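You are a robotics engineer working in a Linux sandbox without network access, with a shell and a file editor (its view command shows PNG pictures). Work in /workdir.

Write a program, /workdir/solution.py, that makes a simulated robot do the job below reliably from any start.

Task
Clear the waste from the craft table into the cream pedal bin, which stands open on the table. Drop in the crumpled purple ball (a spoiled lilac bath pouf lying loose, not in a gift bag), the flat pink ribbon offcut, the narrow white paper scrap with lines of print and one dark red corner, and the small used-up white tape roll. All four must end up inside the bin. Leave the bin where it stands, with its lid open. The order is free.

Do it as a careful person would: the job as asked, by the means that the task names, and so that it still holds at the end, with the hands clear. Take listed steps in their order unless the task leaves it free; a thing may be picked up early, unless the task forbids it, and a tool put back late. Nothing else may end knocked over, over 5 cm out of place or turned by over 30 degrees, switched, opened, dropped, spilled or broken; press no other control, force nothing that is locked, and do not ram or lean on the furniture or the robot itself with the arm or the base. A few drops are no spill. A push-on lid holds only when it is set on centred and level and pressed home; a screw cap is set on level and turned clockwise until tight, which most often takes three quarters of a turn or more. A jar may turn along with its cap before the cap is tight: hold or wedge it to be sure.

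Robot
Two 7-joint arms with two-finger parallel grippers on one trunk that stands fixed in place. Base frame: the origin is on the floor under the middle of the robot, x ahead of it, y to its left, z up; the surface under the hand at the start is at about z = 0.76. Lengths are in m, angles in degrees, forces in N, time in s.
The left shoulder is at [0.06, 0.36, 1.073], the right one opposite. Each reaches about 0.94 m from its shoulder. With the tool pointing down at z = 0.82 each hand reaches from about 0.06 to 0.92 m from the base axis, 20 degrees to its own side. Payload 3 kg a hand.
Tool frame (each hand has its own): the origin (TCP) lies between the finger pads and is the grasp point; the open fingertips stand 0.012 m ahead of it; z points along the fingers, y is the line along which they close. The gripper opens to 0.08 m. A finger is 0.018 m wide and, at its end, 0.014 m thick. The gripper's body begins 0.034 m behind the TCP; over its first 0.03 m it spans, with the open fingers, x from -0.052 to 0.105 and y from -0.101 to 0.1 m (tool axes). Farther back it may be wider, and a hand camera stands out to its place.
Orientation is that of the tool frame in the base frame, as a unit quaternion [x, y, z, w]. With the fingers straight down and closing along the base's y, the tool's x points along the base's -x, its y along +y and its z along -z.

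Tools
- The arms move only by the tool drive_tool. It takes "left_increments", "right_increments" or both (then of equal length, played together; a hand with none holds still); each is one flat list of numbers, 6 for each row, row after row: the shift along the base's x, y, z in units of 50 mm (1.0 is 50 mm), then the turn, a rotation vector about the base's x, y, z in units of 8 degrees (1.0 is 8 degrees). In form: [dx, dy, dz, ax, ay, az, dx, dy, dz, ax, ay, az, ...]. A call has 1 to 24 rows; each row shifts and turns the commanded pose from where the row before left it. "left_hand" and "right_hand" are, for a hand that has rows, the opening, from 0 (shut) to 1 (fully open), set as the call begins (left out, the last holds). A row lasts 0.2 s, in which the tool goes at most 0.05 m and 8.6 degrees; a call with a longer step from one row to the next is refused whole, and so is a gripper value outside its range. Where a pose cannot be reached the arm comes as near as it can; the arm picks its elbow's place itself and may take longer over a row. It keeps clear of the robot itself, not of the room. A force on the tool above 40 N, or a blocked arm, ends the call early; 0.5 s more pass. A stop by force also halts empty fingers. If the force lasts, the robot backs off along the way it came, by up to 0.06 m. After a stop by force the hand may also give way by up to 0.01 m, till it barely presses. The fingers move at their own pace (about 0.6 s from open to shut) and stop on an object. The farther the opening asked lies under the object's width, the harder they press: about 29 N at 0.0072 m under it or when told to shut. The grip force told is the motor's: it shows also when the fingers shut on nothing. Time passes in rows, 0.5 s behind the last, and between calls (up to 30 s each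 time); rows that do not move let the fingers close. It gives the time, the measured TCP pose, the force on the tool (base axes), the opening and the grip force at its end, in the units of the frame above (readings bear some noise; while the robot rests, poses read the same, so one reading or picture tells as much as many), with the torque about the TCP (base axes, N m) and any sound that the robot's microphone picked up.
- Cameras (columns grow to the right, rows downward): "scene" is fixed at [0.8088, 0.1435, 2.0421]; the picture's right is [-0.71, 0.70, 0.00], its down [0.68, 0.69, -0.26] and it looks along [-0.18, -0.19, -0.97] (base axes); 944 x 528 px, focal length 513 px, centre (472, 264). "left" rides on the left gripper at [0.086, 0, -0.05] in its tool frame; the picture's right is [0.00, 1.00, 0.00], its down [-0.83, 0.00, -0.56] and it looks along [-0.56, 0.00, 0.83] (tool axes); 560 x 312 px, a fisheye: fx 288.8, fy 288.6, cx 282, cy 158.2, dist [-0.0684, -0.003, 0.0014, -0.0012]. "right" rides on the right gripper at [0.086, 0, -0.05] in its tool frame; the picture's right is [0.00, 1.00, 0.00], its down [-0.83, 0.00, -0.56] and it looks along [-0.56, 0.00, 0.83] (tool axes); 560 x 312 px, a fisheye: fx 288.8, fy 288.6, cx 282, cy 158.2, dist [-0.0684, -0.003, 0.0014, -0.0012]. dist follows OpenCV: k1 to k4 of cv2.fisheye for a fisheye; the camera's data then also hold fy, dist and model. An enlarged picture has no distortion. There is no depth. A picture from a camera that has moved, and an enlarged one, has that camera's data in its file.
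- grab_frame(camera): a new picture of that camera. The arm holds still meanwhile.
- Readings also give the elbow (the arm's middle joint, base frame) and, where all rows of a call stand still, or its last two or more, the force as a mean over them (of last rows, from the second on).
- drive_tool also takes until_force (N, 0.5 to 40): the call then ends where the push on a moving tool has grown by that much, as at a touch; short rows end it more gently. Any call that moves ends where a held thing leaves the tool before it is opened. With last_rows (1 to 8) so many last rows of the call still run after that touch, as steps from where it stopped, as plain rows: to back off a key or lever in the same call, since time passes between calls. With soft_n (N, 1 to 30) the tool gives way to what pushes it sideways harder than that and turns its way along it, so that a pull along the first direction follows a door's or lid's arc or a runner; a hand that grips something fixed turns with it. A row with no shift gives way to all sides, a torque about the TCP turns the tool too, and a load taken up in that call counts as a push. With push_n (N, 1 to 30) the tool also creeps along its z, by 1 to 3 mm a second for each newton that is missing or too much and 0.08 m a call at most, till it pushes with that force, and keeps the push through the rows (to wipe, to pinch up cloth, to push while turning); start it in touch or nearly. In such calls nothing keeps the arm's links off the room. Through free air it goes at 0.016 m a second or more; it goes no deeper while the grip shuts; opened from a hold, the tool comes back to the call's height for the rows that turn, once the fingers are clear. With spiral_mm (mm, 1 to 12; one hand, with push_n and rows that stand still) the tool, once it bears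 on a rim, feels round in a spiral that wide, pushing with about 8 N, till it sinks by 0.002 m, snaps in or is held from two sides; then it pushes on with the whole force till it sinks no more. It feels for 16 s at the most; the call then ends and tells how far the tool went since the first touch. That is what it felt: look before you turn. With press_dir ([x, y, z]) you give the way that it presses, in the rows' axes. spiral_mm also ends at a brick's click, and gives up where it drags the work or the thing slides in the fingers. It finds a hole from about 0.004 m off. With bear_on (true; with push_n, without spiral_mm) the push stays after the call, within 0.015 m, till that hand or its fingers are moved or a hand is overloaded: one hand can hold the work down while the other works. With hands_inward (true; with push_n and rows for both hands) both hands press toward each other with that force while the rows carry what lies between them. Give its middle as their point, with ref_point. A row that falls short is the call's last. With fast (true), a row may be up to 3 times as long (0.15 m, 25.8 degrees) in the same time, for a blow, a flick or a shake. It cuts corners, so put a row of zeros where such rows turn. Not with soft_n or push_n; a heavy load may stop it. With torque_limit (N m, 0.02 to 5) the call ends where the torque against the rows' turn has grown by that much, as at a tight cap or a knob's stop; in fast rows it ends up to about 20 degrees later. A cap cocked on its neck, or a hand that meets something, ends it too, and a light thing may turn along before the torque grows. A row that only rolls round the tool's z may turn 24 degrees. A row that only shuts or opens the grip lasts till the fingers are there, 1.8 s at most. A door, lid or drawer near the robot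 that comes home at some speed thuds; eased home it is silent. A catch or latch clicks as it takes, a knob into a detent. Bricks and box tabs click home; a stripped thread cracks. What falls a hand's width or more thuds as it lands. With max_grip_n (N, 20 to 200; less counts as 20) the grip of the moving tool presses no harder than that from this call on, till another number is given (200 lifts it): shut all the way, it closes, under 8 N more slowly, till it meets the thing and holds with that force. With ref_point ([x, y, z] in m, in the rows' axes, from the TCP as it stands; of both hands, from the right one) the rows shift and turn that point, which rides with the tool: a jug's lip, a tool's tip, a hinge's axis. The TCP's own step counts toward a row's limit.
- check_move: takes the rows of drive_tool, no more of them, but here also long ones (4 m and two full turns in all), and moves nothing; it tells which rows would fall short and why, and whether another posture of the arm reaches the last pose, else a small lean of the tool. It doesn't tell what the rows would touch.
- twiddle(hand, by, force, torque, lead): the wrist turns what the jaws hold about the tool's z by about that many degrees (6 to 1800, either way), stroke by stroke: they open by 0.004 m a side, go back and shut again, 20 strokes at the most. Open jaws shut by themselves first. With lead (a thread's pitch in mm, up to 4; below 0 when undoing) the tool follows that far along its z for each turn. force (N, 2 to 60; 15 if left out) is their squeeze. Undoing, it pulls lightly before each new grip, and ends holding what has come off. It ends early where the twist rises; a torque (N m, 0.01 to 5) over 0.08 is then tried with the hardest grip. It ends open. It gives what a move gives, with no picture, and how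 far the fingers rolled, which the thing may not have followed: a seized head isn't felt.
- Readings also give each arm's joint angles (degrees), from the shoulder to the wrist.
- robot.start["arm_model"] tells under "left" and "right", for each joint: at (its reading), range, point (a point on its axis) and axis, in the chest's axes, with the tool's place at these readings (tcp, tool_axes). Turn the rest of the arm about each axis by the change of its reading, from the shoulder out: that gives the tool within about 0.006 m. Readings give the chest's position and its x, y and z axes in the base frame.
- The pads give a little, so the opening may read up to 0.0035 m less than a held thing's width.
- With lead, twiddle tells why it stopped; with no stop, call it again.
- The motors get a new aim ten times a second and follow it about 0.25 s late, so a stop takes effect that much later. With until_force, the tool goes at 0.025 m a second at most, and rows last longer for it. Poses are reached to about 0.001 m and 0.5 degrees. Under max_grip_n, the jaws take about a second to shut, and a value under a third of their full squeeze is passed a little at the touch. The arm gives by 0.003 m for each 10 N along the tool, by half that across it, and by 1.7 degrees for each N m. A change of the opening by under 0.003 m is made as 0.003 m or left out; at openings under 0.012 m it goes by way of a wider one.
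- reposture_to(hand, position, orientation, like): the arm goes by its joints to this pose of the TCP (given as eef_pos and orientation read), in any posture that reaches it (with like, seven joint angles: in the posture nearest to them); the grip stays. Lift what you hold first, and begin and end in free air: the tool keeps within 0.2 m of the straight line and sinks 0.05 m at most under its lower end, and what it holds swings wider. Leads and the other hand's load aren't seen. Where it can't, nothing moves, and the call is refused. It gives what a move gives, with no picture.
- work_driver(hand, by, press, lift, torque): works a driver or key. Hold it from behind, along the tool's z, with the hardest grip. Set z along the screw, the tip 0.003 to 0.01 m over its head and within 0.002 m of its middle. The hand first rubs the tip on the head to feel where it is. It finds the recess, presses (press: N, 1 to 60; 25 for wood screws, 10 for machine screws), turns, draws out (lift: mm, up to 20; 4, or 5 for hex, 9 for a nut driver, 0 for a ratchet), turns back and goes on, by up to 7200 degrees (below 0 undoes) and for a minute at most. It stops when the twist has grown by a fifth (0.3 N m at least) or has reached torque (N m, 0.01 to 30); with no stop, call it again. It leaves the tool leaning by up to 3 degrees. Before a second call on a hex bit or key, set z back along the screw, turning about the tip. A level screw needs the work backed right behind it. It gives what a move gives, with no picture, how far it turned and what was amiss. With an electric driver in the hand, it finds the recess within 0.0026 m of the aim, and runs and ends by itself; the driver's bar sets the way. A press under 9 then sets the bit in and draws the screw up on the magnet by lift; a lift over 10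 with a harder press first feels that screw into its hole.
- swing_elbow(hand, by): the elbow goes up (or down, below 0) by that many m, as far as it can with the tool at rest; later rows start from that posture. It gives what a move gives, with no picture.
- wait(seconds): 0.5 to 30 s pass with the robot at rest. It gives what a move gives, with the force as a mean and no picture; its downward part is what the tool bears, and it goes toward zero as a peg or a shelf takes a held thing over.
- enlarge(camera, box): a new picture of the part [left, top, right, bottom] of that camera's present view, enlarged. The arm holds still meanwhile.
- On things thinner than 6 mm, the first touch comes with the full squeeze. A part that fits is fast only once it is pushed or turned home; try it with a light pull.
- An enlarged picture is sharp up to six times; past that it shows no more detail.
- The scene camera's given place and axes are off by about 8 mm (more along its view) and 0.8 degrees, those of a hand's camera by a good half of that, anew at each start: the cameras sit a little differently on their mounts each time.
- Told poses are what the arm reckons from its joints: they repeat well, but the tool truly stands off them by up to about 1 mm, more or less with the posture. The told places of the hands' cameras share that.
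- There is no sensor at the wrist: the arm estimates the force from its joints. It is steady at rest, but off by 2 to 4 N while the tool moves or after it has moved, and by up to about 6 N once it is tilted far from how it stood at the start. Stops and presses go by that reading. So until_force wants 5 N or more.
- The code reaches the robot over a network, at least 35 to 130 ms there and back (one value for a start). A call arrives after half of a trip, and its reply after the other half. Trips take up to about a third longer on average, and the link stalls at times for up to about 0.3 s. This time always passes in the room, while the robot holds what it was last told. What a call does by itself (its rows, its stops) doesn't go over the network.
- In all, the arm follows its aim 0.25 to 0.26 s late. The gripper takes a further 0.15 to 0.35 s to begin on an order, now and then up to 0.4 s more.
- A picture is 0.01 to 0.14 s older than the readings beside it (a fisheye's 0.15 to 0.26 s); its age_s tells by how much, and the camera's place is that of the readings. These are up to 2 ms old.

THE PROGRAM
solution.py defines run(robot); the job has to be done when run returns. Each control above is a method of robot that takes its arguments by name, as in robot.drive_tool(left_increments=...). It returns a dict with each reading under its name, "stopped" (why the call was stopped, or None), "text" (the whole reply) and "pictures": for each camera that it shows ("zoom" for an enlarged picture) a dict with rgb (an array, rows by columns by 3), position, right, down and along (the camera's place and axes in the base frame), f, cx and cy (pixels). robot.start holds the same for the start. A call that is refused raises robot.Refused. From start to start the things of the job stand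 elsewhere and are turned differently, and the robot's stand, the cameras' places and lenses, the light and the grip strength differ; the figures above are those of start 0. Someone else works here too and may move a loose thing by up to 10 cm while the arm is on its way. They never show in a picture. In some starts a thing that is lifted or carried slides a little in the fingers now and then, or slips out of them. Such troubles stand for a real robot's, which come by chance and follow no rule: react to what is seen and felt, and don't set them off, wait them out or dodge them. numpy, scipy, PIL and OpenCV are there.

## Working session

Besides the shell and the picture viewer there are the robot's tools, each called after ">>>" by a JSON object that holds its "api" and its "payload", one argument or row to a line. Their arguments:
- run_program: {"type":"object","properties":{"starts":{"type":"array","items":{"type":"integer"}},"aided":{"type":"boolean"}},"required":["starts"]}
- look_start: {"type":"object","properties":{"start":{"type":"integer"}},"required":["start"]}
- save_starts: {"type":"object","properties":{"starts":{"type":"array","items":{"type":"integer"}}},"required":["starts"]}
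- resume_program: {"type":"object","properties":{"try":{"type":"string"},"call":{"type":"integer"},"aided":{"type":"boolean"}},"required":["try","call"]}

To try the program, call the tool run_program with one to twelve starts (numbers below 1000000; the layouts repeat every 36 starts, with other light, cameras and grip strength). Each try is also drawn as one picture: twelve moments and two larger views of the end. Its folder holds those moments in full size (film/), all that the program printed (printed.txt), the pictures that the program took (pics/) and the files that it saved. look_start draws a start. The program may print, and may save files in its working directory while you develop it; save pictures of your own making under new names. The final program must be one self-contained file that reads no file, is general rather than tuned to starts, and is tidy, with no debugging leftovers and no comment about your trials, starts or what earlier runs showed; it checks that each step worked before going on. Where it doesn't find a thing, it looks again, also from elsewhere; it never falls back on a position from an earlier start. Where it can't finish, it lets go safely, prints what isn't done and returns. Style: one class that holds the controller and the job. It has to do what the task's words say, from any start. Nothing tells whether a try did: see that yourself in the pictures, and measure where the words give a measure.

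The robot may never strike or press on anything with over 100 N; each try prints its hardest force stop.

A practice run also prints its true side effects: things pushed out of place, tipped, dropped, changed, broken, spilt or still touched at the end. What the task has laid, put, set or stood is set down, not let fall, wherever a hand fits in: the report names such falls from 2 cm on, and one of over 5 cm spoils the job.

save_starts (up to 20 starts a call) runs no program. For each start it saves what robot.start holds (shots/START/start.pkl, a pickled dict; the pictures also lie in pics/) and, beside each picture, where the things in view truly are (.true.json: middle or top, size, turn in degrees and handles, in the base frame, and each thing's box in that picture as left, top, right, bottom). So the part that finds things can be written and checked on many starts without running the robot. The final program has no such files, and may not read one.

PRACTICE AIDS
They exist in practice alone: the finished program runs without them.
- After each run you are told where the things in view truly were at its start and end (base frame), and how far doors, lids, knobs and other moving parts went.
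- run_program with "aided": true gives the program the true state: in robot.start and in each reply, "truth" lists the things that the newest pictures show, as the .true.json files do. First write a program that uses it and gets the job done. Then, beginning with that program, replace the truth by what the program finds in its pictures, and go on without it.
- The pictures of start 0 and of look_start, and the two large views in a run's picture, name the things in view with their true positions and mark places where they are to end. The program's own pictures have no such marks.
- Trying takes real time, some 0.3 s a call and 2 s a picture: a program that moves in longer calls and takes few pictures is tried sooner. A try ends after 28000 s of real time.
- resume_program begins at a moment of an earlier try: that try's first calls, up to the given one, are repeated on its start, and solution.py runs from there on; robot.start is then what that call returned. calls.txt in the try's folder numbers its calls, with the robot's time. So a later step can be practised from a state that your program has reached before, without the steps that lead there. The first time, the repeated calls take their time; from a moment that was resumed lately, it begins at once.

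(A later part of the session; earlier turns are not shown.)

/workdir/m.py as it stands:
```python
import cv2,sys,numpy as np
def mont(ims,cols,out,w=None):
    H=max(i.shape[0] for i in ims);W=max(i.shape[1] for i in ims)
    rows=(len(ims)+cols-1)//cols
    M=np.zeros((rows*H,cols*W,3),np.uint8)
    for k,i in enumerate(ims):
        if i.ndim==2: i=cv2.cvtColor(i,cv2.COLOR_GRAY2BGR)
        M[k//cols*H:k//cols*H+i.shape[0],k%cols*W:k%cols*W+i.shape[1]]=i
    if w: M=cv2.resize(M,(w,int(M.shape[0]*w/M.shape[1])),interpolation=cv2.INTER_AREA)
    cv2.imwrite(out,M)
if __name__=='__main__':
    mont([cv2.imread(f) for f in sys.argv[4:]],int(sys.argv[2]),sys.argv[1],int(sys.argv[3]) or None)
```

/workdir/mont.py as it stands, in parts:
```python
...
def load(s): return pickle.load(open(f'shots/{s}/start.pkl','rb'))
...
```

```bash
cd /workdir; mkdir -p src; cat > src/10_kin.py <<'E'
# ---------------------------------------------------------------- arm model
# The right arm in modified DH form; the left arm is its mirror image in y.
HANDS = ("right", "left")
MIRROR = {"right": np.array([1.0, 1, 1]), "left": np.array([1.0, -1, 1])}
SHOULDER = np.array([0.06, -0.36, 1.073])
LINK_A = [0, 0, 0, 0.0825, -0.0825, 0, 0.088]
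LINK_D = [0, 0, 0.316, 0, 0.384, 0, 0]
LINK_TWIST = np.radians([0, -90, 90, 90, -90, 90, 90])
WRIST_TO_TCP = 0.207
JOINT_SIGN = np.array([1, 1, 1, -1, 1, -1, 1])
JOINT_ZERO = np.array([0, 0, 0, 0, 0, 180, 0])
JOINT_LOW = np.array([-150.0, -90, -150, 31, -150, -20, -199])
JOINT_HIGH = np.array([150.0, 90, 150, 160, 150, 168, 109])
JOINT_LEVER = np.array([0.6, 0.6, 0.4, 0.45, 0.2, 0.25, 0.12]) * np.pi / 180   # m per degree
CAMERA_PLACE = np.array([0.086, 0, -0.05])
CAMERA_AXES = np.array([[0, -0.827, -0.5623], [1, 0, 0], [0, -0.5623, 0.827]])

# Spheres that cover an arm: link (7 is the tool), x, y, z, radius.
SPHERES = np.array(
    [(1, 0, 0, 0.03, 0.06), (1, 0, 0, 0.08, 0.06), (1, 0, -0.07, 0.03, 0.06),
     (1, 0, -0.12, 0, 0.06), (1, 0, -0.17, 0, 0.06), (2, 0, 0, -0.1, 0.06),
     (2, 0.02, 0.02, -0.055, 0.06), (2, 0.08, 0.06, 0, 0.055), (2, 0.08, 0.02, 0, 0.055),
     (3, 0, 0, 0.02, 0.055), (3, 0, 0, 0.06, 0.055), (3, -0.045, 0.04, 0.03, 0.058),
     (3, -0.08, 0.095, 0, 0.06), (3, -0.08, 0.06, 0, 0.055), (4, 0, 0, -0.22, 0.06),
     (4, 0, 0.03, -0.18, 0.052), (4, 0, 0.068, -0.14, 0.04), (4, 0, 0.082, -0.1, 0.038),
     (4, 0, 0.088, -0.06, 0.04), (4, 0, 0.05, 0, 0.055), (4, 0, 0.08, 0, 0.052),
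     (5, 0, 0, 0.005, 0.055), (5, 0.045, 0.02, 0, 0.052), (5, 0.088, 0.04, 0, 0.048),
     (5, 0.088, -0.01, 0, 0.048), (7, 0, 0, -0.165, 0.047), (7, 0, 0, -0.13, 0.047),
     (7, -0.035, -0.035, -0.125, 0.03), (7, -0.056, -0.056, -0.122, 0.024),
     (7, 0.005, 0.085, -0.112, 0.026), (7, 0.09, 0, -0.064, 0.025), (7, 0.055, 0, -0.07, 0.016)]
    + [(7, 0, y, -0.088, 0.031) for y in np.linspace(-0.072, 0.072, 5)]
    + [(7, 0, y, -0.058, 0.025) for y in np.linspace(-0.078, 0.078, 7)]
    + [(7, 0, y, -0.046, 0.015) for y in (-0.088, 0.088)]
    + [(7, -0.042, y, z, 0.013) for y in (-0.008, 0.008) for z in (-0.054, -0.074)]
    + [(7, 0, y, -0.022, 0.014) for y in (-0.052, 0, 0.052)]
    + [(7, 0, y, 0.002, 0.012) for y in (-0.046, 0, 0.046)]
    + [(7, 0, 0, 0.012, 0.05)])
RADII = SPHERES[:, 4]
FINGERS = slice(-7, -1)
LOAD = -1


def link_frames(joints):
    """Axes (n, 8, 3, 3) and origins (n, 8, 3) of the right arm's links and tool."""
    q = np.radians(np.atleast_2d(joints) * JOINT_SIGN + JOINT_ZERO)
    axes, origins = np.empty((len(q), 8, 3, 3)), np.empty((len(q), 8, 3))
    x, y, z = (np.tile(e, (len(q), 1)) for e in np.eye(3))
    p = np.tile(SHOULDER, (len(q), 1))
    for i in range(7):
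        c, s = np.cos(LINK_TWIST[i]), np.sin(LINK_TWIST[i])
        y, z = c * y + s * z, c * z - s * y
        p = p + LINK_A[i] * x + LINK_D[i] * z
        c, s = np.cos(q[:, i, None]), np.sin(q[:, i, None])
        x, y = c * x + s * y, c * y - s * x
        axes[:, i], origins[:, i] = np.stack([x, y, z], 2), p
    axes[:, 7], origins[:, 7] = np.stack([-x, -y, z], 2), p + WRIST_TO_TCP * z
    return axes, origins


def tool_pose(hand, joints):
    axes, origins = link_frames(joints)
    mirror = MIRROR[hand]
    return origins[:, 7] * mirror, axes[:, 7] * mirror[:, None] * mirror


def sphere_centres(hand, joints):
    axes, origins = link_frames(joints)
    parts = [origins[:, k, None] + SPHERES[SPHERES[:, 0] == k, 1:4] @ axes[:, k].transpose(0, 2, 1)
             for k in (1, 2, 3, 4, 5, 7)]
    return np.concatenate(parts, 1) * MIRROR[hand]


def solve_joints(hand, positions, tool_axes, seeds, steps=30):
    """Damped least squares for many tool poses at once: the joints, and which got there."""
    mirror = MIRROR[hand]
    positions, tool_axes = positions * mirror, tool_axes * mirror[:, None] * mirror
    joints = np.clip(seeds, JOINT_LOW, JOINT_HIGH)
    for step in range(steps + 1):
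        axes, origins = link_frames(joints)
        turn = tool_axes @ axes[:, 7].transpose(0, 2, 1)
        sine = (turn - turn.transpose(0, 2, 1))[:, [2, 0, 1], [1, 2, 0]] / 2
        size = np.linalg.norm(sine, axis=1) + 1e-12
        angle = np.arctan2(size, (np.trace(turn, axis1=1, axis2=2) - 1) / 2)
        error = np.hstack([positions - origins[:, 7], 0.25 * sine * (angle / size)[:, None]])
        if step == steps:
            return joints, np.linalg.norm(error, axis=1) < 0.001
        pivots = axes[:, :7, :, 2] * JOINT_SIGN[:, None]
        jacobian = np.concatenate([np.cross(pivots, origins[:, 7:] - origins[:, :7]),
                                   0.25 * pivots], 2)
        jacobian[(joints <= JOINT_LOW) | (joints >= JOINT_HIGH)] *= 0.3
        normal = jacobian.transpose(0, 2, 1) @ jacobian + 2e-4 * np.eye(6)
        change = np.degrees(jacobian @ np.linalg.solve(normal, error[..., None]))[..., 0]
        change /= np.maximum(1, np.abs(change).max(1, keepdims=True) / 25)
        joints = np.clip(joints + change, JOINT_LOW, JOINT_HIGH)


def posture_seeds(hand, positions, tool_axes, swings):
    """First guesses for solve_joints, with the elbow swung sideways by `swings` degrees."""
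    mirror = MIRROR[hand]
    wrist = (positions - WRIST_TO_TCP * tool_axes[:, :, 2]) * mirror - SHOULDER
    heading = np.degrees(np.arctan2(wrist[:, 1], wrist[:, 0]))
    yaw = np.degrees(np.arctan2(-tool_axes[:, 0, 1] * mirror[1], tool_axes[:, 1, 1]))
    seeds = np.tile([0.0, 30, 0, 85, 0, 70, 0], (len(positions), 1))
    seeds[:, 0] = heading + swings
    seeds[:, 2] = -1.3 * swings
    seeds[:, 4] = 0.6 * swings
    seeds[:, 6] = (heading - yaw + 225) % 360 - 225
    return seeds


def downward_axes(yaw, lean=0.0, roll=0.0):
    """Tool axes with the fingers down and the camera looking toward `yaw`.

    `lean` swings the fingers that way about their closing line, `roll` swings them sideways.
    """
    turn = Rotation.from_euler("ZYX", [yaw, -lean, roll], degrees=True)
    return turn.as_matrix() @ np.diag([-1.0, 1, -1])


def joint_travel(a, b):
    return np.linalg.norm((a - b) * JOINT_LEVER, axis=-1)

E
cat > src/00_head.py <<'E'
"""Clears four pieces of waste from a craft table into the open pedal bin."""
import cv2
import numpy as np
from scipy import ndimage, optimize
from scipy.spatial.transform import Rotation

E
cat > collect.py <<'E'
def run(robot):
    import time
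    last=[robot.start]
    def go(h,j):
        p,R=tool_pose(h,j); t0=last[0]['t']
        try:
            r=robot.reposture_to(hand=h,position=p[0].tolist(),orientation=Rotation.from_matrix(R[0]).as_quat().tolist(),like=[float(x) for x in j])
        except robot.Refused as e:
            print('refused',e); return
        last[0]=r
        print(h,np.round(j),'dt',round(r['t']-t0,1),'err',np.round(np.array(r[h+'_joint angles'])-j,1),r['stopped'])
    a={}
    for h in HANDS:
        dz=max(0,1.41-robot.start[h+'_eef_pos'][2]); a[h+'_increments']=[0,0,dz/3/0.05,0,0,0]*3
    last[0]=robot.drive_tool(**a)
    park=np.array([-80.,-30,0,80,0,130,0])
    for h in HANDS: go(h,park)
    robot.grab_frame(camera='scene')
    for h in HANDS:
        for j1 in (-45,-5,35):
            go(h,np.array([j1,5.,0,50,0,135,j1])); robot.grab_frame(camera=h)
            robot.enlarge(camera=h,box=[130,6,430,306])
        go(h,park)
    for x in (0,300,600):
        for y in (0,168,336):
            robot.enlarge(camera='scene',box=[x,y,x+344,y+192])
E
cat src/00_head.py src/10_kin.py collect.py > solution.py; cat > t.py <<'E'
from solution import *
import time
n=3000
rng=np.random.default_rng(0)
P=np.c_[rng.uniform(.4,.75,n),rng.uniform(-.6,-.1,n),rng.uniform(.77,1.2,n)]
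R=np.array([downward_axes(rng.uniform(-180,180),rng.uniform(-20,30)) for _ in range(n)])
for h in HANDS:
    Q=P*MIRROR[h]
    t=time.time(); j,ok=solve_joints(h,Q,R,posture_seeds(h,Q,R,rng.uniform(-50,50,n))); print(time.time()-t,ok.mean())
t=time.time(); s=sphere_centres('left',j); print(s.shape,time.time()-t)
E
python3 t.py
```

```text
0.19923949241638184 0.9456666666666667
0.18271803855895996 0.9513333333333334
(3000, 57, 3) 0.012880325317382812
```

>>> {"api": "run_program", "payload": {
  "starts": [27,18,14],
  "aided": true
}}

```text
start 27: the program ran to its end; ended at 32 s after 33 calls; force stops 0; side effects: none; picture: runs/007_start27/film.png
truly, at the start (base frame, m): packed bath pouf middle [0.552, 0.079, 0.772], turned 0.0 degrees; pedal bin middle [0.515, 0.331, 0.932], turned -82.0 degrees; paper scrap middle [0.733, 0.048, 0.761], its own corners [[0.779, 0.084, 0.76], [0.674, 0.05, 0.76], [0.686, 0.012, 0.76], [0.791, 0.046, 0.76]], 100% lying open; ribbon offcut middle [0.74, 0.183, 0.762]; tape roll middle [0.633, 0.692, 0.769], turned 152.0 degrees; pedal bin lid middle [0.661, 0.352, 1.234], turned to 94.0 degrees (shut 0.0, open 94.0); empty gift bag back handle middle [0.515, -0.148, 1.007], turned -88.0 degrees
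truly, at the end (base frame, m): packed bath pouf middle [0.552, 0.079, 0.772], turned 0.0 degrees; pedal bin middle [0.515, 0.331, 0.932], turned -82.0 degrees; paper scrap middle [0.733, 0.048, 0.761], its own corners [[0.779, 0.084, 0.76], [0.674, 0.05, 0.76], [0.686, 0.012, 0.76], [0.791, 0.046, 0.76]], 100% lying open; ribbon offcut middle [0.74, 0.183, 0.762]; tape roll middle [0.633, 0.692, 0.769], turned 152.0 degrees
truly, parts that move: pedal bin lid turns from 0 (shut) to 94 (open) degrees: 94 at the start, 94 to 94 on the way, 94 at the end
right [-80. -30.   0.  80.   0. 130.   0.] dt 4.3 err [ 3.3  0.  -1.5 -0.1 -0.8  0.2  1.3] None
left [-80. -30.   0.  80.   0. 130.   0.] dt 3.1 err [ 3.4  0.2 -1.5 -0.2 -0.9  0.2  1.3] None
right [-45.   5.   0.  50.   0. 135. -45.] dt 2.1 err [-7.6  0.3  9.  -0.4 -1.2  0.3  0.7] None
right [ -5.   5.   0.  50.   0. 135.  -5.] dt 2.5 err [-5.5 -0.1  6.5  0.1 -0.7 -0.1  0.5] None
right [ 35.   5.   0.  50.   0. 135.  35.] dt 2.1 err [-3.6 -0.2  4.2  0.2 -0.5 -0.2  0.4] None
right [-80. -30.   0.  80.   0. 130.   0.] dt 4.2 err [ 3.2  0.  -1.3 -0.1 -0.9  0.2  1.6] None
left [-45.   5.   0.  50.   0. 135. -45.] dt 2.0 err [-7.7  0.1  8.7 -0.1 -0.6  0.   0.5] None
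left [ -5.   5.   0.  50.   0. 135.  -5.] dt 2.5 err [-6.2 -0.3  7.1  0.5 -0.6 -0.4  0.6] None
left [ 35.   5.   0.  50.   0. 135.  35.] dt 2.4 err [-5.9  0.2  6.8 -0.2 -0.6  0.2  0.7] None
left [-80. -30.   0.  80.   0. 130.   0.] dt 4.2 err [ 3.4 -0.2 -1.5  0.1 -1.1 -0.1  1.5] None

start 18: the program ran to its end; ended at 33 s after 33 calls; force stops 0; side effects: none; picture: runs/007_start18/film.png
truly, at the start (base frame, m): packed bath pouf middle [0.402, -0.771, 0.772], turned 0.0 degrees; pedal bin middle [0.363, -0.242, 0.932], turned -13.0 degrees; paper scrap middle [0.582, -0.802, 0.761], its own corners [[0.629, -0.766, 0.76], [0.524, -0.8, 0.76], [0.536, -0.838, 0.76], [0.641, -0.804, 0.76]], 100% lying open; ribbon offcut middle [0.59, -0.667, 0.762]; tape roll middle [0.466, -0.047, 0.769], turned -11.0 degrees; pedal bin lid middle [0.397, -0.098, 1.234], turned to 94.0 degrees (shut 0.0, open 94.0)
truly, at the end (base frame, m): packed bath pouf middle [0.402, -0.771, 0.772], turned 0.0 degrees; pedal bin middle [0.363, -0.242, 0.932], turned -13.0 degrees; paper scrap middle [0.582, -0.802, 0.761], its own corners [[0.629, -0.766, 0.76], [0.524, -0.8, 0.76], [0.536, -0.838, 0.76], [0.641, -0.804, 0.76]], 100% lying open; ribbon offcut middle [0.59, -0.667, 0.762]; tape roll middle [0.466, -0.047, 0.769], turned -11.0 degrees
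truly, parts that move: pedal bin lid turns from 0 (shut) to 94 (open) degrees: 94 at the start, 94 to 94 on the way, 94 at the end
right [-80. -30.   0.  80.   0. 130.   0.] dt 2.4 err [ 3.2 -0.2 -1.4  0.3 -0.8 -0.2  1.6] None
left [-80. -30.   0.  80.   0. 130.   0.] dt 4.7 err [ 3.2 -0.1 -1.4  0.1 -0.8  0.   1.6] None
right [-45.   5.   0.  50.   0. 135. -45.] dt 2.7 err [-7.9 -0.3  8.6  0.5 -0.4 -0.2  0.5] None
right [ -5.   5.   0.  50.   0. 135.  -5.] dt 3.0 err [-4.  -0.2  4.4  0.4 -0.4 -0.2  0.2] None
right [ 35.   5.   0.  50.   0. 135.  35.] dt 2.1 err [-2.1 -0.2  2.5  0.4 -0.3 -0.1  0. ] None
right [-80. -30.   0.  80.   0. 130.   0.] dt 4.0 err [ 3.3  0.1 -1.5 -0.1 -0.8  0.2  1.4] None
left [-45.   5.   0.  50.   0. 135. -45.] dt 2.6 err [-7.8 -0.4  8.6  0.6 -0.7 -0.3  0.4] None
left [ -5.   5.   0.  50.   0. 135.  -5.] dt 3.1 err [-6.4  0.2  7.2 -0.3 -0.8  0.1  0.6] None
left [ 35.   5.   0.  50.   0. 135.  35.] dt 2.2 err [-5.5 -0.1  6.3  0.1 -0.5  0.   0.5] None
left [-80. -30.   0.  80.   0. 130.   0.] dt 4.1 err [ 3.3  0.1 -1.4 -0.2 -1.   0.2  1.5] None

start 14: the program ran to its end; ended at 30 s after 33 calls; force stops 0; side effects: none; picture: runs/007_start14/film.png
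truly, at the start (base frame, m): packed bath pouf middle [0.652, -0.321, 0.772], turned 0.0 degrees; pedal bin middle [0.574, 0.019, 0.932], turned 129.0 degrees; paper scrap middle [0.833, -0.352, 0.761], its own corners [[0.879, -0.316, 0.76], [0.774, -0.35, 0.76], [0.786, -0.388, 0.76], [0.891, -0.354, 0.76]], 100% lying open; ribbon offcut middle [0.84, -0.217, 0.762]; tape roll middle [0.811, 0.246, 0.769], turned -50.0 degrees; pedal bin lid middle [0.459, -0.074, 1.234], turned to 94.0 degrees (shut 0.0, open 94.0)
truly, at the end (base frame, m): packed bath pouf middle [0.652, -0.321, 0.772], turned 0.0 degrees; pedal bin middle [0.574, 0.019, 0.932], turned 129.0 degrees; paper scrap middle [0.833, -0.352, 0.761], its own corners [[0.879, -0.316, 0.76], [0.774, -0.35, 0.76], [0.786, -0.388, 0.76], [0.891, -0.354, 0.76]], 100% lying open; ribbon offcut middle [0.84, -0.217, 0.762]; tape roll middle [0.811, 0.246, 0.769], turned -50.0 degrees
truly, parts that move: pedal bin lid turns from 0 (shut) to 94 (open) degrees: 94 at the start, 94 to 94 on the way, 94 at the end
right [-80. -30.   0.  80.   0. 130.   0.] dt 2.9 err [ 3.4 -0.1 -1.5  0.1 -1.  -0.1  1.4] None
left [-80. -30.   0.  80.   0. 130.   0.] dt 3.6 err [ 3.1 -0.2 -1.4  0.2 -0.7 -0.2  1.4] None
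right [-45.   5.   0.  50.   0. 135. -45.] dt 2.0 err [-7.4  0.1  8.8 -0.1 -1.4  0.1  0.3] None
right [ -5.   5.   0.  50.   0. 135.  -5.] dt 2.3 err [-5.2 -0.1  5.9  0.3 -0.4 -0.1  0.6] None
right [ 35.   5.   0.  50.   0. 135.  35.] dt 2.1 err [-5.2 -0.1  6.1  0.3 -0.9 -0.2  0.6] None
right [-80. -30.   0.  80.   0. 130.   0.] dt 4.1 err [ 3.5 -0.1 -1.6  0.  -0.8  0.   1.3] None
left [-45.   5.   0.  50.   0. 135. -45.] dt 2.0 err [-7.8 -0.2  8.9  0.3 -0.7 -0.2  0.5] None
left [ -5.   5.   0.  50.   0. 135.  -5.] dt 2.3 err [-6.5 -0.3  7.5  0.5 -0.9 -0.3  0.7] None
left [ 35.   5.   0.  50.   0. 135.  35.] dt 2.3 err [-6.6  0.3  7.5 -0.5 -0.5  0.5  0.7] None
left [-80. -30.   0.  80.   0. 130.   0.] dt 4.1 err [ 3.3 -0.1 -1.4  0.  -1.1 -0.1  1.3] None
```

```bash
cd /workdir; d=runs/007_start27/pics; ls $d | grep png | tr '\n' ' '; python3 m.py v/a.png 3 0 $(ls $d/*_right.png | tail -3) $(ls $d/*_left.png | tail -3);  python3 m.py v/b.png 3 1680 $(ls $d/*_zoom.png | head -3); python3 m.py v/c.png 3 1680 $(for s in 27 18 14; do ls runs/007_start$s/pics/*_scene.png | tail -1; done); python3 -c "
import cv2,numpy as np
cv2.imwrite('v/a.png',np.vstack([cv2.imread(f'v/{k}.png') for k in 'abc']))"
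```

```text
000_left.png 000_right.png 000_scene.png 005_scene.png 007_right.png 008_zoom.png 010_right.png 011_zoom.png 014_right.png 015_zoom.png 019_left.png 020_zoom.png 022_left.png 023_zoom.png 025_left.png 027_zoom.png 029_zoom.png 030_zoom.png 031_zoom.png 032_zoom.png 033_zoom.png 034_zoom.png 035_zoom.png 036_zoom.png 037_zoom.png 
```

View /workdir/v/a.png

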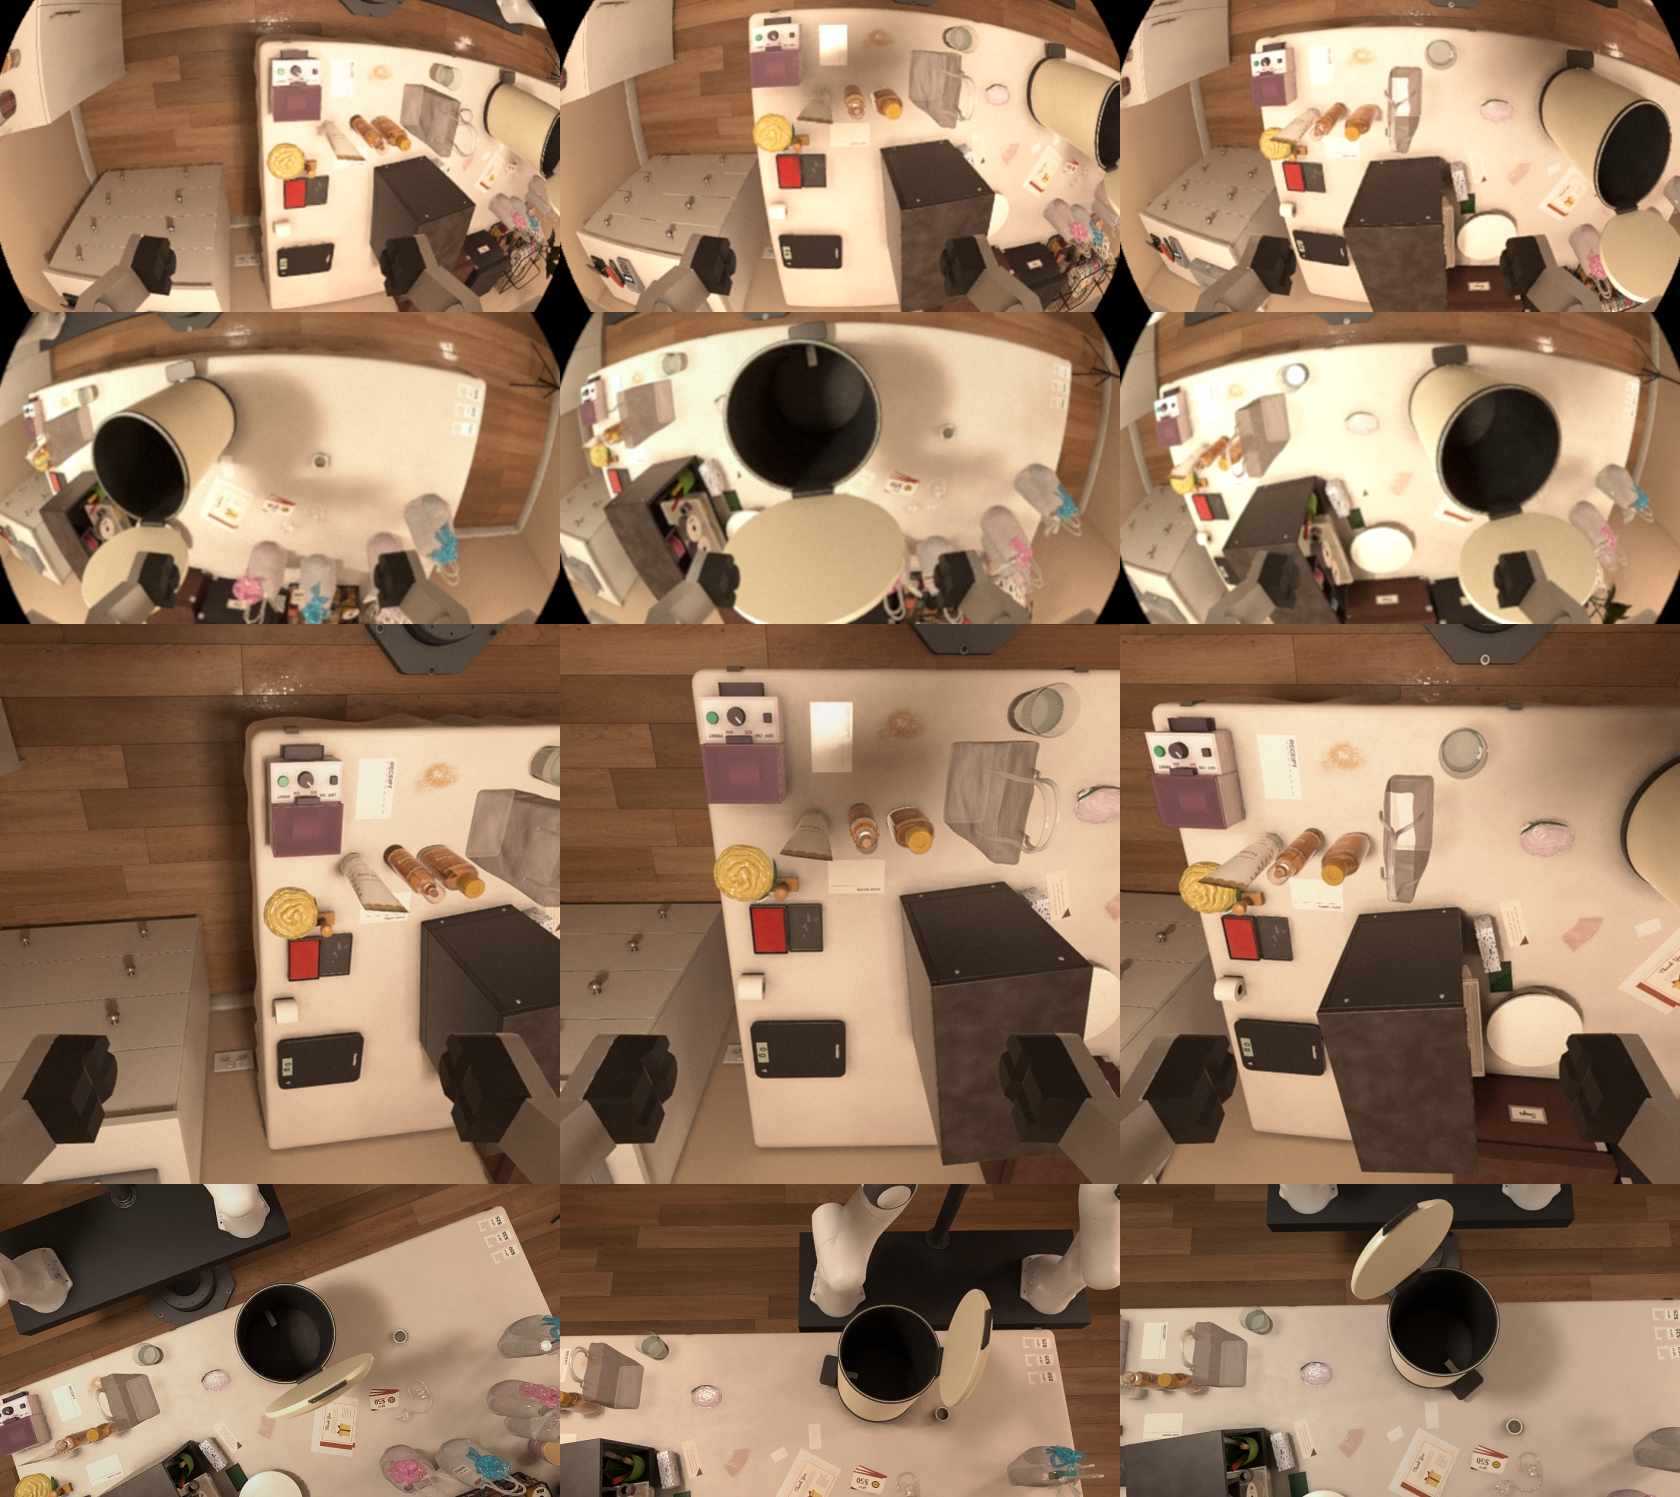

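```bash
cd /workdir; cat > src/20_cam.py <<'E'
# ------------------------------------------------------------------ cameras
def camera_axes(picture):
    return np.array([picture["right"], picture["down"], picture["along"]], float)


def project(picture, points):
    """Columns and rows at which base-frame points show; far outside if they lie behind."""
    local = (points - picture["position"]) @ camera_axes(picture).T
    x, y, z = local[..., 0], local[..., 1], local[..., 2]
    if picture.get("model") == "fisheye":
        radius = np.hypot(x, y) + 1e-9
        angle = np.arctan2(radius, z)
        scale = angle * np.polyval([*picture["dist"][::-1], 1], angle ** 2) / radius
    else:
        scale = 1 / np.maximum(z, 1e-6)
    column = picture["cx"] + picture["f"] * x * scale
    row = picture["cy"] + picture.get("fy", picture["f"]) * y * scale
    return (np.where(z > 0.01, column, -1e4).astype(np.float32),
            np.where(z > 0.01, row, -1e4).astype(np.float32))


def pixel_rays(picture, columns, rows):
    """Unit rays in the base frame through the given pixels."""
    x = (np.asarray(columns) - picture["cx"]) / picture["f"]
    y = (np.asarray(rows) - picture["cy"]) / picture.get("fy", picture["f"])
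    z = np.ones_like(x)
    if picture.get("model") == "fisheye":
        angle = bent = np.hypot(x, y) + 1e-9
        for _ in range(6):
            angle = bent / np.polyval([*picture["dist"][::-1], 1], angle ** 2)
        z = bent / np.tan(angle)
    rays = np.stack([x, y, z], -1) @ camera_axes(picture)
    return rays / np.linalg.norm(rays, axis=-1, keepdims=True)


def meet_level(picture, rays, height):
    """Where rays from the camera meet the level plane at `height`."""
    reach = (height - picture["position"][2]) / np.minimum(rays[..., 2:], -1e-3)
    return picture["position"] + rays * reach


def sample(picture, image, points, smooth=True):
    """Values of `image` where a 2-D array of points shows in the picture; 0 outside it."""
    mode = cv2.INTER_LINEAR if smooth else cv2.INTER_NEAREST
    return cv2.remap(image, *project(picture, points), mode)


def blur(image, sigma):
    return cv2.GaussianBlur(image.astype(np.float32), (0, 0), sigma)


def grow(mask, radius):
    """The mask widened by `radius` pixels, or narrowed if that is negative."""
    disc = cv2.getStructuringElement(cv2.MORPH_ELLIPSE, (2 * abs(radius) + 1,) * 2)
    return (cv2.dilate if radius > 0 else cv2.erode)(mask.astype(np.uint8), disc) > 0


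def tones(rgb):
    """Log brightness, redness and blueness: shade changes mostly the first."""
    red, green, blue = np.moveaxis(np.log(rgb.astype(np.float32) + 8), -1, 0)
    return np.dstack([(red + green + blue) / 3, red - green, blue - green])

E
cat > util.py <<'E'
import json,glob,cv2,pickle,numpy as np,os,re
from m import mont
def loadpic(f):
    c=json.load(open(f[:-3]+'json'))
    c={k:(np.array(v) if isinstance(v,list) else v) for k,v in c.items()}
    c['rgb']=cv2.imread(f)[...,::-1].copy(); c['file']=f
    return c
def runpics(d): return [loadpic(f) for f in sorted(glob.glob(d+'/pics/*.png'))]
def truth(s):
    T={}
    for c in ['scene','left','right']:
        for t in json.load(open(f'shots/{s%36}/pics/000_{c}.true.json'))['things']: T.setdefault(t['name'],t)
    return T
def start(s): return pickle.load(open(f'shots/{s}/start.pkl','rb'))
def lib(*names):
    g={}
    for f in sorted(glob.glob('src/*.py')):
        if not names or os.path.basename(f)[:2] in names: exec(compile(open(f).read(),f,'exec'),g)
    return g
E
cat > t.py <<'E'
from util import *
globals().update(lib())
ims=[]
for s,idx in [(27,[3,8,9,14]),(18,[3,6,7,12]),(14,[3,8,9,14])]:
    P=runpics(f'runs/007_start{s}')
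    for i in idx:
        p=P[i]; T=tones(p['rgb'])
        a=blur(T,1.0); b=blur(T,2.5)
        d=np.abs(a-b)
        g=np.hypot(cv2.Sobel(blur(T,1.5),-1,1,0),cv2.Sobel(blur(T,1.5),-1,0,1))/8
        o=np.clip(np.dstack([g[...,0]/0.04,g[...,1]/0.02,g[...,2]/0.02])*255,0,255).astype(np.uint8)
        o2=np.clip(np.dstack([d[...,0]/0.03,d[...,1]/0.02,d[...,2]/0.02])*255,0,255).astype(np.uint8)
        h=312
        ims.append(np.vstack([cv2.resize(x,(int(x.shape[1]*h/x.shape[0]),h)) for x in (o,o2)]))
    ims[-4:]=[np.hstack(ims[-4:])]
mont(ims[:2],1,'v/a.png')
E
python3 t.py
```

```text
(no output)
```

View /workdir/v/a.png

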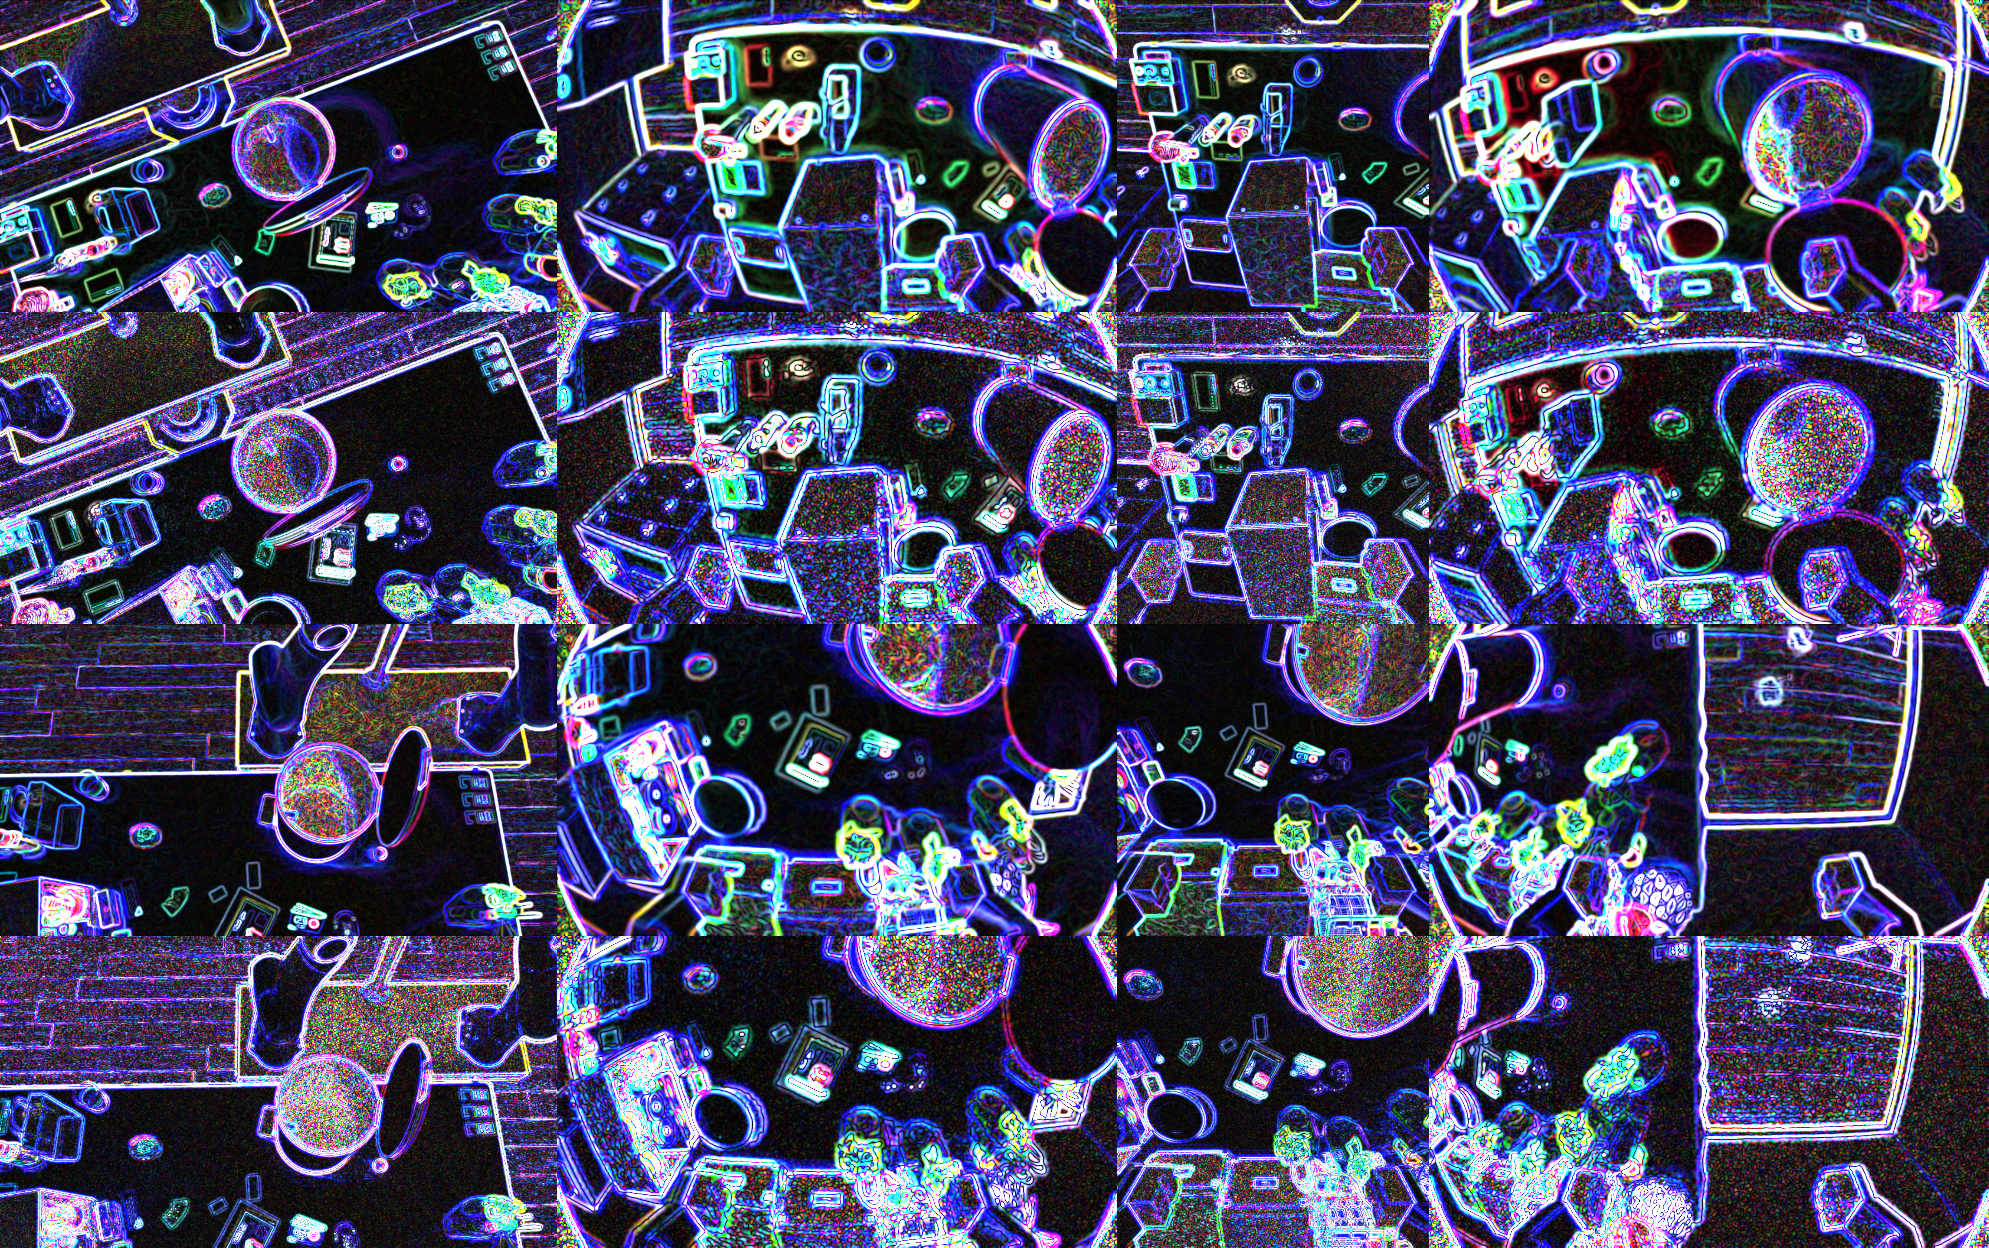

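```bash
cd /workdir; python3 - <<'E'
s=open('collect.py').read()
a=s.index("    for h in HANDS:\n        for j1")
s=s[:a]+'''    P=robot.start['pictures']['scene']
    for t in robot.start['truth']:
        if t['name'] in ('packed bath pouf','paper scrap','ribbon offcut','tape roll'):
            u,v=project(P,np.array(t['centre'])); hw=0.16*P['f']/1.3
            u=float(np.clip(u,hw*1.4,944-hw*1.4)); v=float(np.clip(v,hw*.8,528-hw*.8))
            robot.enlarge(camera='scene',box=[int(u-hw*1.4),int(v-hw*.8),int(u+hw*1.4),int(v+hw*.8)])
    for h in HANDS:
        for j1 in (-45,-5,35):
            go(h,np.array([j1,5.,0,50,0,135,j1])); robot.grab_frame(camera=h)
            for x in (30,250):
                robot.enlarge(camera=h,box=[x,10,x+280,290])
        go(h,park)
'''
s=s.replace("        print(h,np.round(j)","        if 0: print(h,np.round(j)")
open('collect.py','w').write(s)
E
cat src/*.py collect.py > solution.py
```

```text
(no output)
```

>>> {"api": "run_program", "payload": {
  "starts": [27,18,14,31,1,8],
  "aided": true
}}

```text
start 27: the program ran to its end; ended at 32 s after 34 calls; force stops 0; side effects: none; picture: runs/008_start27/film.png
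truly, at the start (base frame, m): packed bath pouf middle [0.552, 0.079, 0.772], turned 0.0 degrees; pedal bin middle [0.515, 0.331, 0.932], turned -82.0 degrees; paper scrap middle [0.733, 0.048, 0.761], its own corners [[0.779, 0.084, 0.76], [0.674, 0.05, 0.76], [0.686, 0.012, 0.76], [0.791, 0.046, 0.76]], 100% lying open; ribbon offcut middle [0.74, 0.183, 0.762]; tape roll middle [0.633, 0.692, 0.769], turned 152.0 degrees; pedal bin lid middle [0.661, 0.352, 1.234], turned to 94.0 degrees (shut 0.0, open 94.0); empty gift bag back handle middle [0.515, -0.148, 1.007], turned -88.0 degrees
truly, at the end (base frame, m): packed bath pouf middle [0.552, 0.079, 0.772], turned 0.0 degrees; pedal bin middle [0.515, 0.331, 0.932], turned -82.0 degrees; paper scrap middle [0.733, 0.048, 0.761], its own corners [[0.779, 0.084, 0.76], [0.674, 0.05, 0.76], [0.686, 0.012, 0.76], [0.791, 0.046, 0.76]], 100% lying open; ribbon offcut middle [0.74, 0.183, 0.762]; tape roll middle [0.633, 0.692, 0.769], turned 152.0 degrees
truly, parts that move: pedal bin lid turns from 0 (shut) to 94 (open) degrees: 94 at the start, 94 to 94 on the way, 94 at the end

start 18: the program ran to its end; ended at 30 s after 34 calls; force stops 0; side effects: none; picture: runs/008_start18/film.png
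truly, at the start (base frame, m): packed bath pouf middle [0.402, -0.771, 0.772], turned 0.0 degrees; pedal bin middle [0.363, -0.242, 0.932], turned -13.0 degrees; paper scrap middle [0.582, -0.802, 0.761], its own corners [[0.629, -0.766, 0.76], [0.524, -0.8, 0.76], [0.536, -0.838, 0.76], [0.641, -0.804, 0.76]], 100% lying open; ribbon offcut middle [0.59, -0.667, 0.762]; tape roll middle [0.466, -0.047, 0.769], turned -11.0 degrees; pedal bin lid middle [0.397, -0.098, 1.234], turned to 94.0 degrees (shut 0.0, open 94.0)
truly, at the end (base frame, m): packed bath pouf middle [0.402, -0.771, 0.772], turned 0.0 degrees; pedal bin middle [0.363, -0.242, 0.932], turned -13.0 degrees; paper scrap middle [0.582, -0.802, 0.761], its own corners [[0.629, -0.766, 0.76], [0.524, -0.8, 0.76], [0.536, -0.838, 0.76], [0.641, -0.804, 0.76]], 100% lying open; ribbon offcut middle [0.59, -0.667, 0.762]; tape roll middle [0.466, -0.047, 0.769], turned -11.0 degrees
truly, parts that move: pedal bin lid turns from 0 (shut) to 94 (open) degrees: 94 at the start, 94 to 94 on the way, 94 at the end

start 14: the program ran to its end; ended at 30 s after 34 calls; force stops 0; side effects: none; picture: runs/008_start14/film.png
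truly, at the start (base frame, m): packed bath pouf middle [0.652, -0.321, 0.772], turned 0.0 degrees; pedal bin middle [0.574, 0.019, 0.932], turned 129.0 degrees; paper scrap middle [0.833, -0.352, 0.761], its own corners [[0.879, -0.316, 0.76], [0.774, -0.35, 0.76], [0.786, -0.388, 0.76], [0.891, -0.354, 0.76]], 100% lying open; ribbon offcut middle [0.84, -0.217, 0.762]; tape roll middle [0.811, 0.246, 0.769], turned -50.0 degrees; pedal bin lid middle [0.459, -0.074, 1.234], turned to 94.0 degrees (shut 0.0, open 94.0)
truly, at the end (base frame, m): packed bath pouf middle [0.652, -0.321, 0.772], turned 0.0 degrees; pedal bin middle [0.574, 0.019, 0.932], turned 129.0 degrees; paper scrap middle [0.833, -0.352, 0.761], its own corners [[0.879, -0.316, 0.76], [0.774, -0.35, 0.76], [0.786, -0.388, 0.76], [0.891, -0.354, 0.76]], 100% lying open; ribbon offcut middle [0.84, -0.217, 0.762]; tape roll middle [0.811, 0.246, 0.769], turned -50.0 degrees
truly, parts that move: pedal bin lid turns from 0 (shut) to 94 (open) degrees: 94 at the start, 94 to 94 on the way, 94 at the end

start 31: the program ran to its end; ended at 29 s after 34 calls; force stops 0; side effects: none; picture: runs/008_start31/film.png
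truly, at the start (base frame, m): packed bath pouf middle [0.602, 0.029, 0.772], turned 0.0 degrees; pedal bin middle [0.493, 0.277, 0.932], turned -171.0 degrees; paper scrap middle [0.783, -0.002, 0.761], its own corners [[0.829, 0.034, 0.76], [0.724, 0.0, 0.76], [0.736, -0.038, 0.76], [0.841, -0.004, 0.76]], 100% lying open; ribbon offcut middle [0.79, 0.133, 0.762]; tape roll middle [0.701, 0.646, 0.769], turned 78.0 degrees; pedal bin lid middle [0.516, 0.131, 1.234], turned to 94.0 degrees (shut 0.0, open 94.0)
truly, at the end (base frame, m): packed bath pouf middle [0.602, 0.029, 0.772], turned 0.0 degrees; pedal bin middle [0.493, 0.277, 0.932], turned -171.0 degrees; paper scrap middle [0.783, -0.002, 0.761], its own corners [[0.829, 0.034, 0.76], [0.724, 0.0, 0.76], [0.736, -0.038, 0.76], [0.841, -0.004, 0.76]], 100% lying open; ribbon offcut middle [0.79, 0.133, 0.762]; tape roll middle [0.701, 0.646, 0.769], turned 78.0 degrees
truly, parts that move: pedal bin lid turns from 0 (shut) to 94 (open) degrees: 94 at the start, 94 to 94 on the way, 94 at the end

start 1: the program ran to its end; ended at 32 s after 34 calls; force stops 0; side effects: none; picture: runs/008_start1/film.png
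truly, at the start (base frame, m): packed bath pouf middle [0.452, -0.021, 0.772], turned 0.0 degrees; pedal bin middle [0.378, 0.339, 0.932], turned -141.0 degrees; paper scrap middle [0.633, -0.052, 0.761], its own corners [[0.679, -0.016, 0.76], [0.574, -0.05, 0.76], [0.586, -0.088, 0.76], [0.691, -0.054, 0.76]], 100% lying open; ribbon offcut middle [0.64, 0.083, 0.762]; tape roll middle [0.549, 0.68, 0.769], turned -46.0 degrees; pedal bin lid middle [0.471, 0.223, 1.234], turned to 94.0 degrees (shut 0.0, open 94.0); empty gift bag back handle middle [0.415, -0.248, 1.007], turned -88.0 degrees; empty gift bag front handle middle [0.415, -0.281, 1.001], turned -90.0 degrees
truly, at the end (base frame, m): packed bath pouf middle [0.452, -0.021, 0.772], turned 0.0 degrees; pedal bin middle [0.378, 0.339, 0.932], turned -141.0 degrees; paper scrap middle [0.633, -0.052, 0.761], its own corners [[0.679, -0.016, 0.76], [0.574, -0.05, 0.76], [0.586, -0.088, 0.76], [0.691, -0.054, 0.76]], 100% lying open; ribbon offcut middle [0.64, 0.083, 0.762]; tape roll middle [0.549, 0.68, 0.769], turned -46.0 degrees
truly, parts that move: pedal bin lid turns from 0 (shut) to 94 (open) degrees: 94 at the start, 94 to 94 on the way, 94 at the end

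start 8: the program ran to its end; ended at 29 s after 34 calls; force stops 0; side effects: none; picture: runs/008_start8/film.png
truly, at the start (base frame, m): packed bath pouf middle [0.502, -0.271, 0.772], turned 0.0 degrees; pedal bin middle [0.416, 0.085, 0.932], turned 135.0 degrees; paper scrap middle [0.683, -0.302, 0.761], its own corners [[0.729, -0.266, 0.76], [0.624, -0.3, 0.76], [0.636, -0.338, 0.76], [0.741, -0.304, 0.76]], 100% lying open; ribbon offcut middle [0.69, -0.167, 0.762]; tape roll middle [0.575, 0.359, 0.769], turned 22.0 degrees; pedal bin lid middle [0.312, -0.02, 1.234], turned to 94.0 degrees (shut 0.0, open 94.0); empty gift bag back handle middle [0.465, -0.498, 1.007], turned -88.0 degrees; empty gift bag front handle middle [0.465, -0.531, 1.001], turned -90.0 degrees
truly, at the end (base frame, m): packed bath pouf middle [0.502, -0.271, 0.772], turned 0.0 degrees; pedal bin middle [0.416, 0.085, 0.932], turned 135.0 degrees; paper scrap middle [0.683, -0.302, 0.761], its own corners [[0.729, -0.266, 0.76], [0.624, -0.3, 0.76], [0.636, -0.338, 0.76], [0.741, -0.304, 0.76]], 100% lying open; ribbon offcut middle [0.69, -0.167, 0.762]; tape roll middle [0.575, 0.359, 0.769], turned 22.0 degrees
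truly, parts that move: pedal bin lid turns from 0 (shut) to 94 (open) degrees: 94 at the start, 94 to 94 on the way, 94 at the end
```

```bash
cd /workdir; cat >> src/20_cam.py <<'E'

def level_grid(low, high, cell, height):
    """Points of a level grid; the first index runs along x, the second along y."""
    x, y = np.meshgrid(np.arange(low[0], high[0], cell), np.arange(low[1], high[1], cell),
                       indexing="ij")
    return np.dstack([x, y, np.full_like(x, height)])


def plan_view(picture, grid):
    """The picture as it lies on a level grid, and which cells it covers."""
    inside = np.zeros(picture["rgb"].shape[:2], np.uint8)
    inside[2:-2, 2:-2] = 1
    return sample(picture, picture["rgb"], grid), sample(picture, inside, grid, False) > 0

E
cat > t.py <<'E'
from util import *
globals().update(lib())
ims=[];ims2=[]
for s in [27,18,14,31,1,8]:
    P=runpics(f'runs/008_start{s}'); T=truth(s); c=np.array(T['pedal bin']['centre'])
    sc=[p for p in P if 'scene' in p['file']][-1]
    hp=[p for p in P[3:] if 'left' in p['file']]
    for p in [sc,hp[2]]:
        g=level_grid(c-0.2,c+0.2,0.0015,1.105); im,_=plan_view(p,g); im=im[...,::-1].copy()
        cv2.circle(im,(133,133),int(0.135/0.0015),(0,255,0),1); ims.append(im)
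        l=np.array(T['pedal bin lid']['centre']); n=l-c; n[2]=0; n/=np.linalg.norm(n); t=np.array([-n[1],n[0],0])
        a,b=np.meshgrid(np.arange(-.2,.2,.0015),np.arange(-.2,.2,.0015))
        im=sample(p,p['rgb'],l+a[...,None]*t-b[...,None]*(np.array([0,0,1])+0.07*n))[...,::-1].copy(); cv2.circle(im,(133,133),int(0.135/0.0015),(0,255,0),1); ims2.append(im)
mont(ims[::2]+ims[1::2]+ims2[::2]+ims2[1::2],6,'v/a.png')
E
python3 t.py
```

```text
(no output)
```

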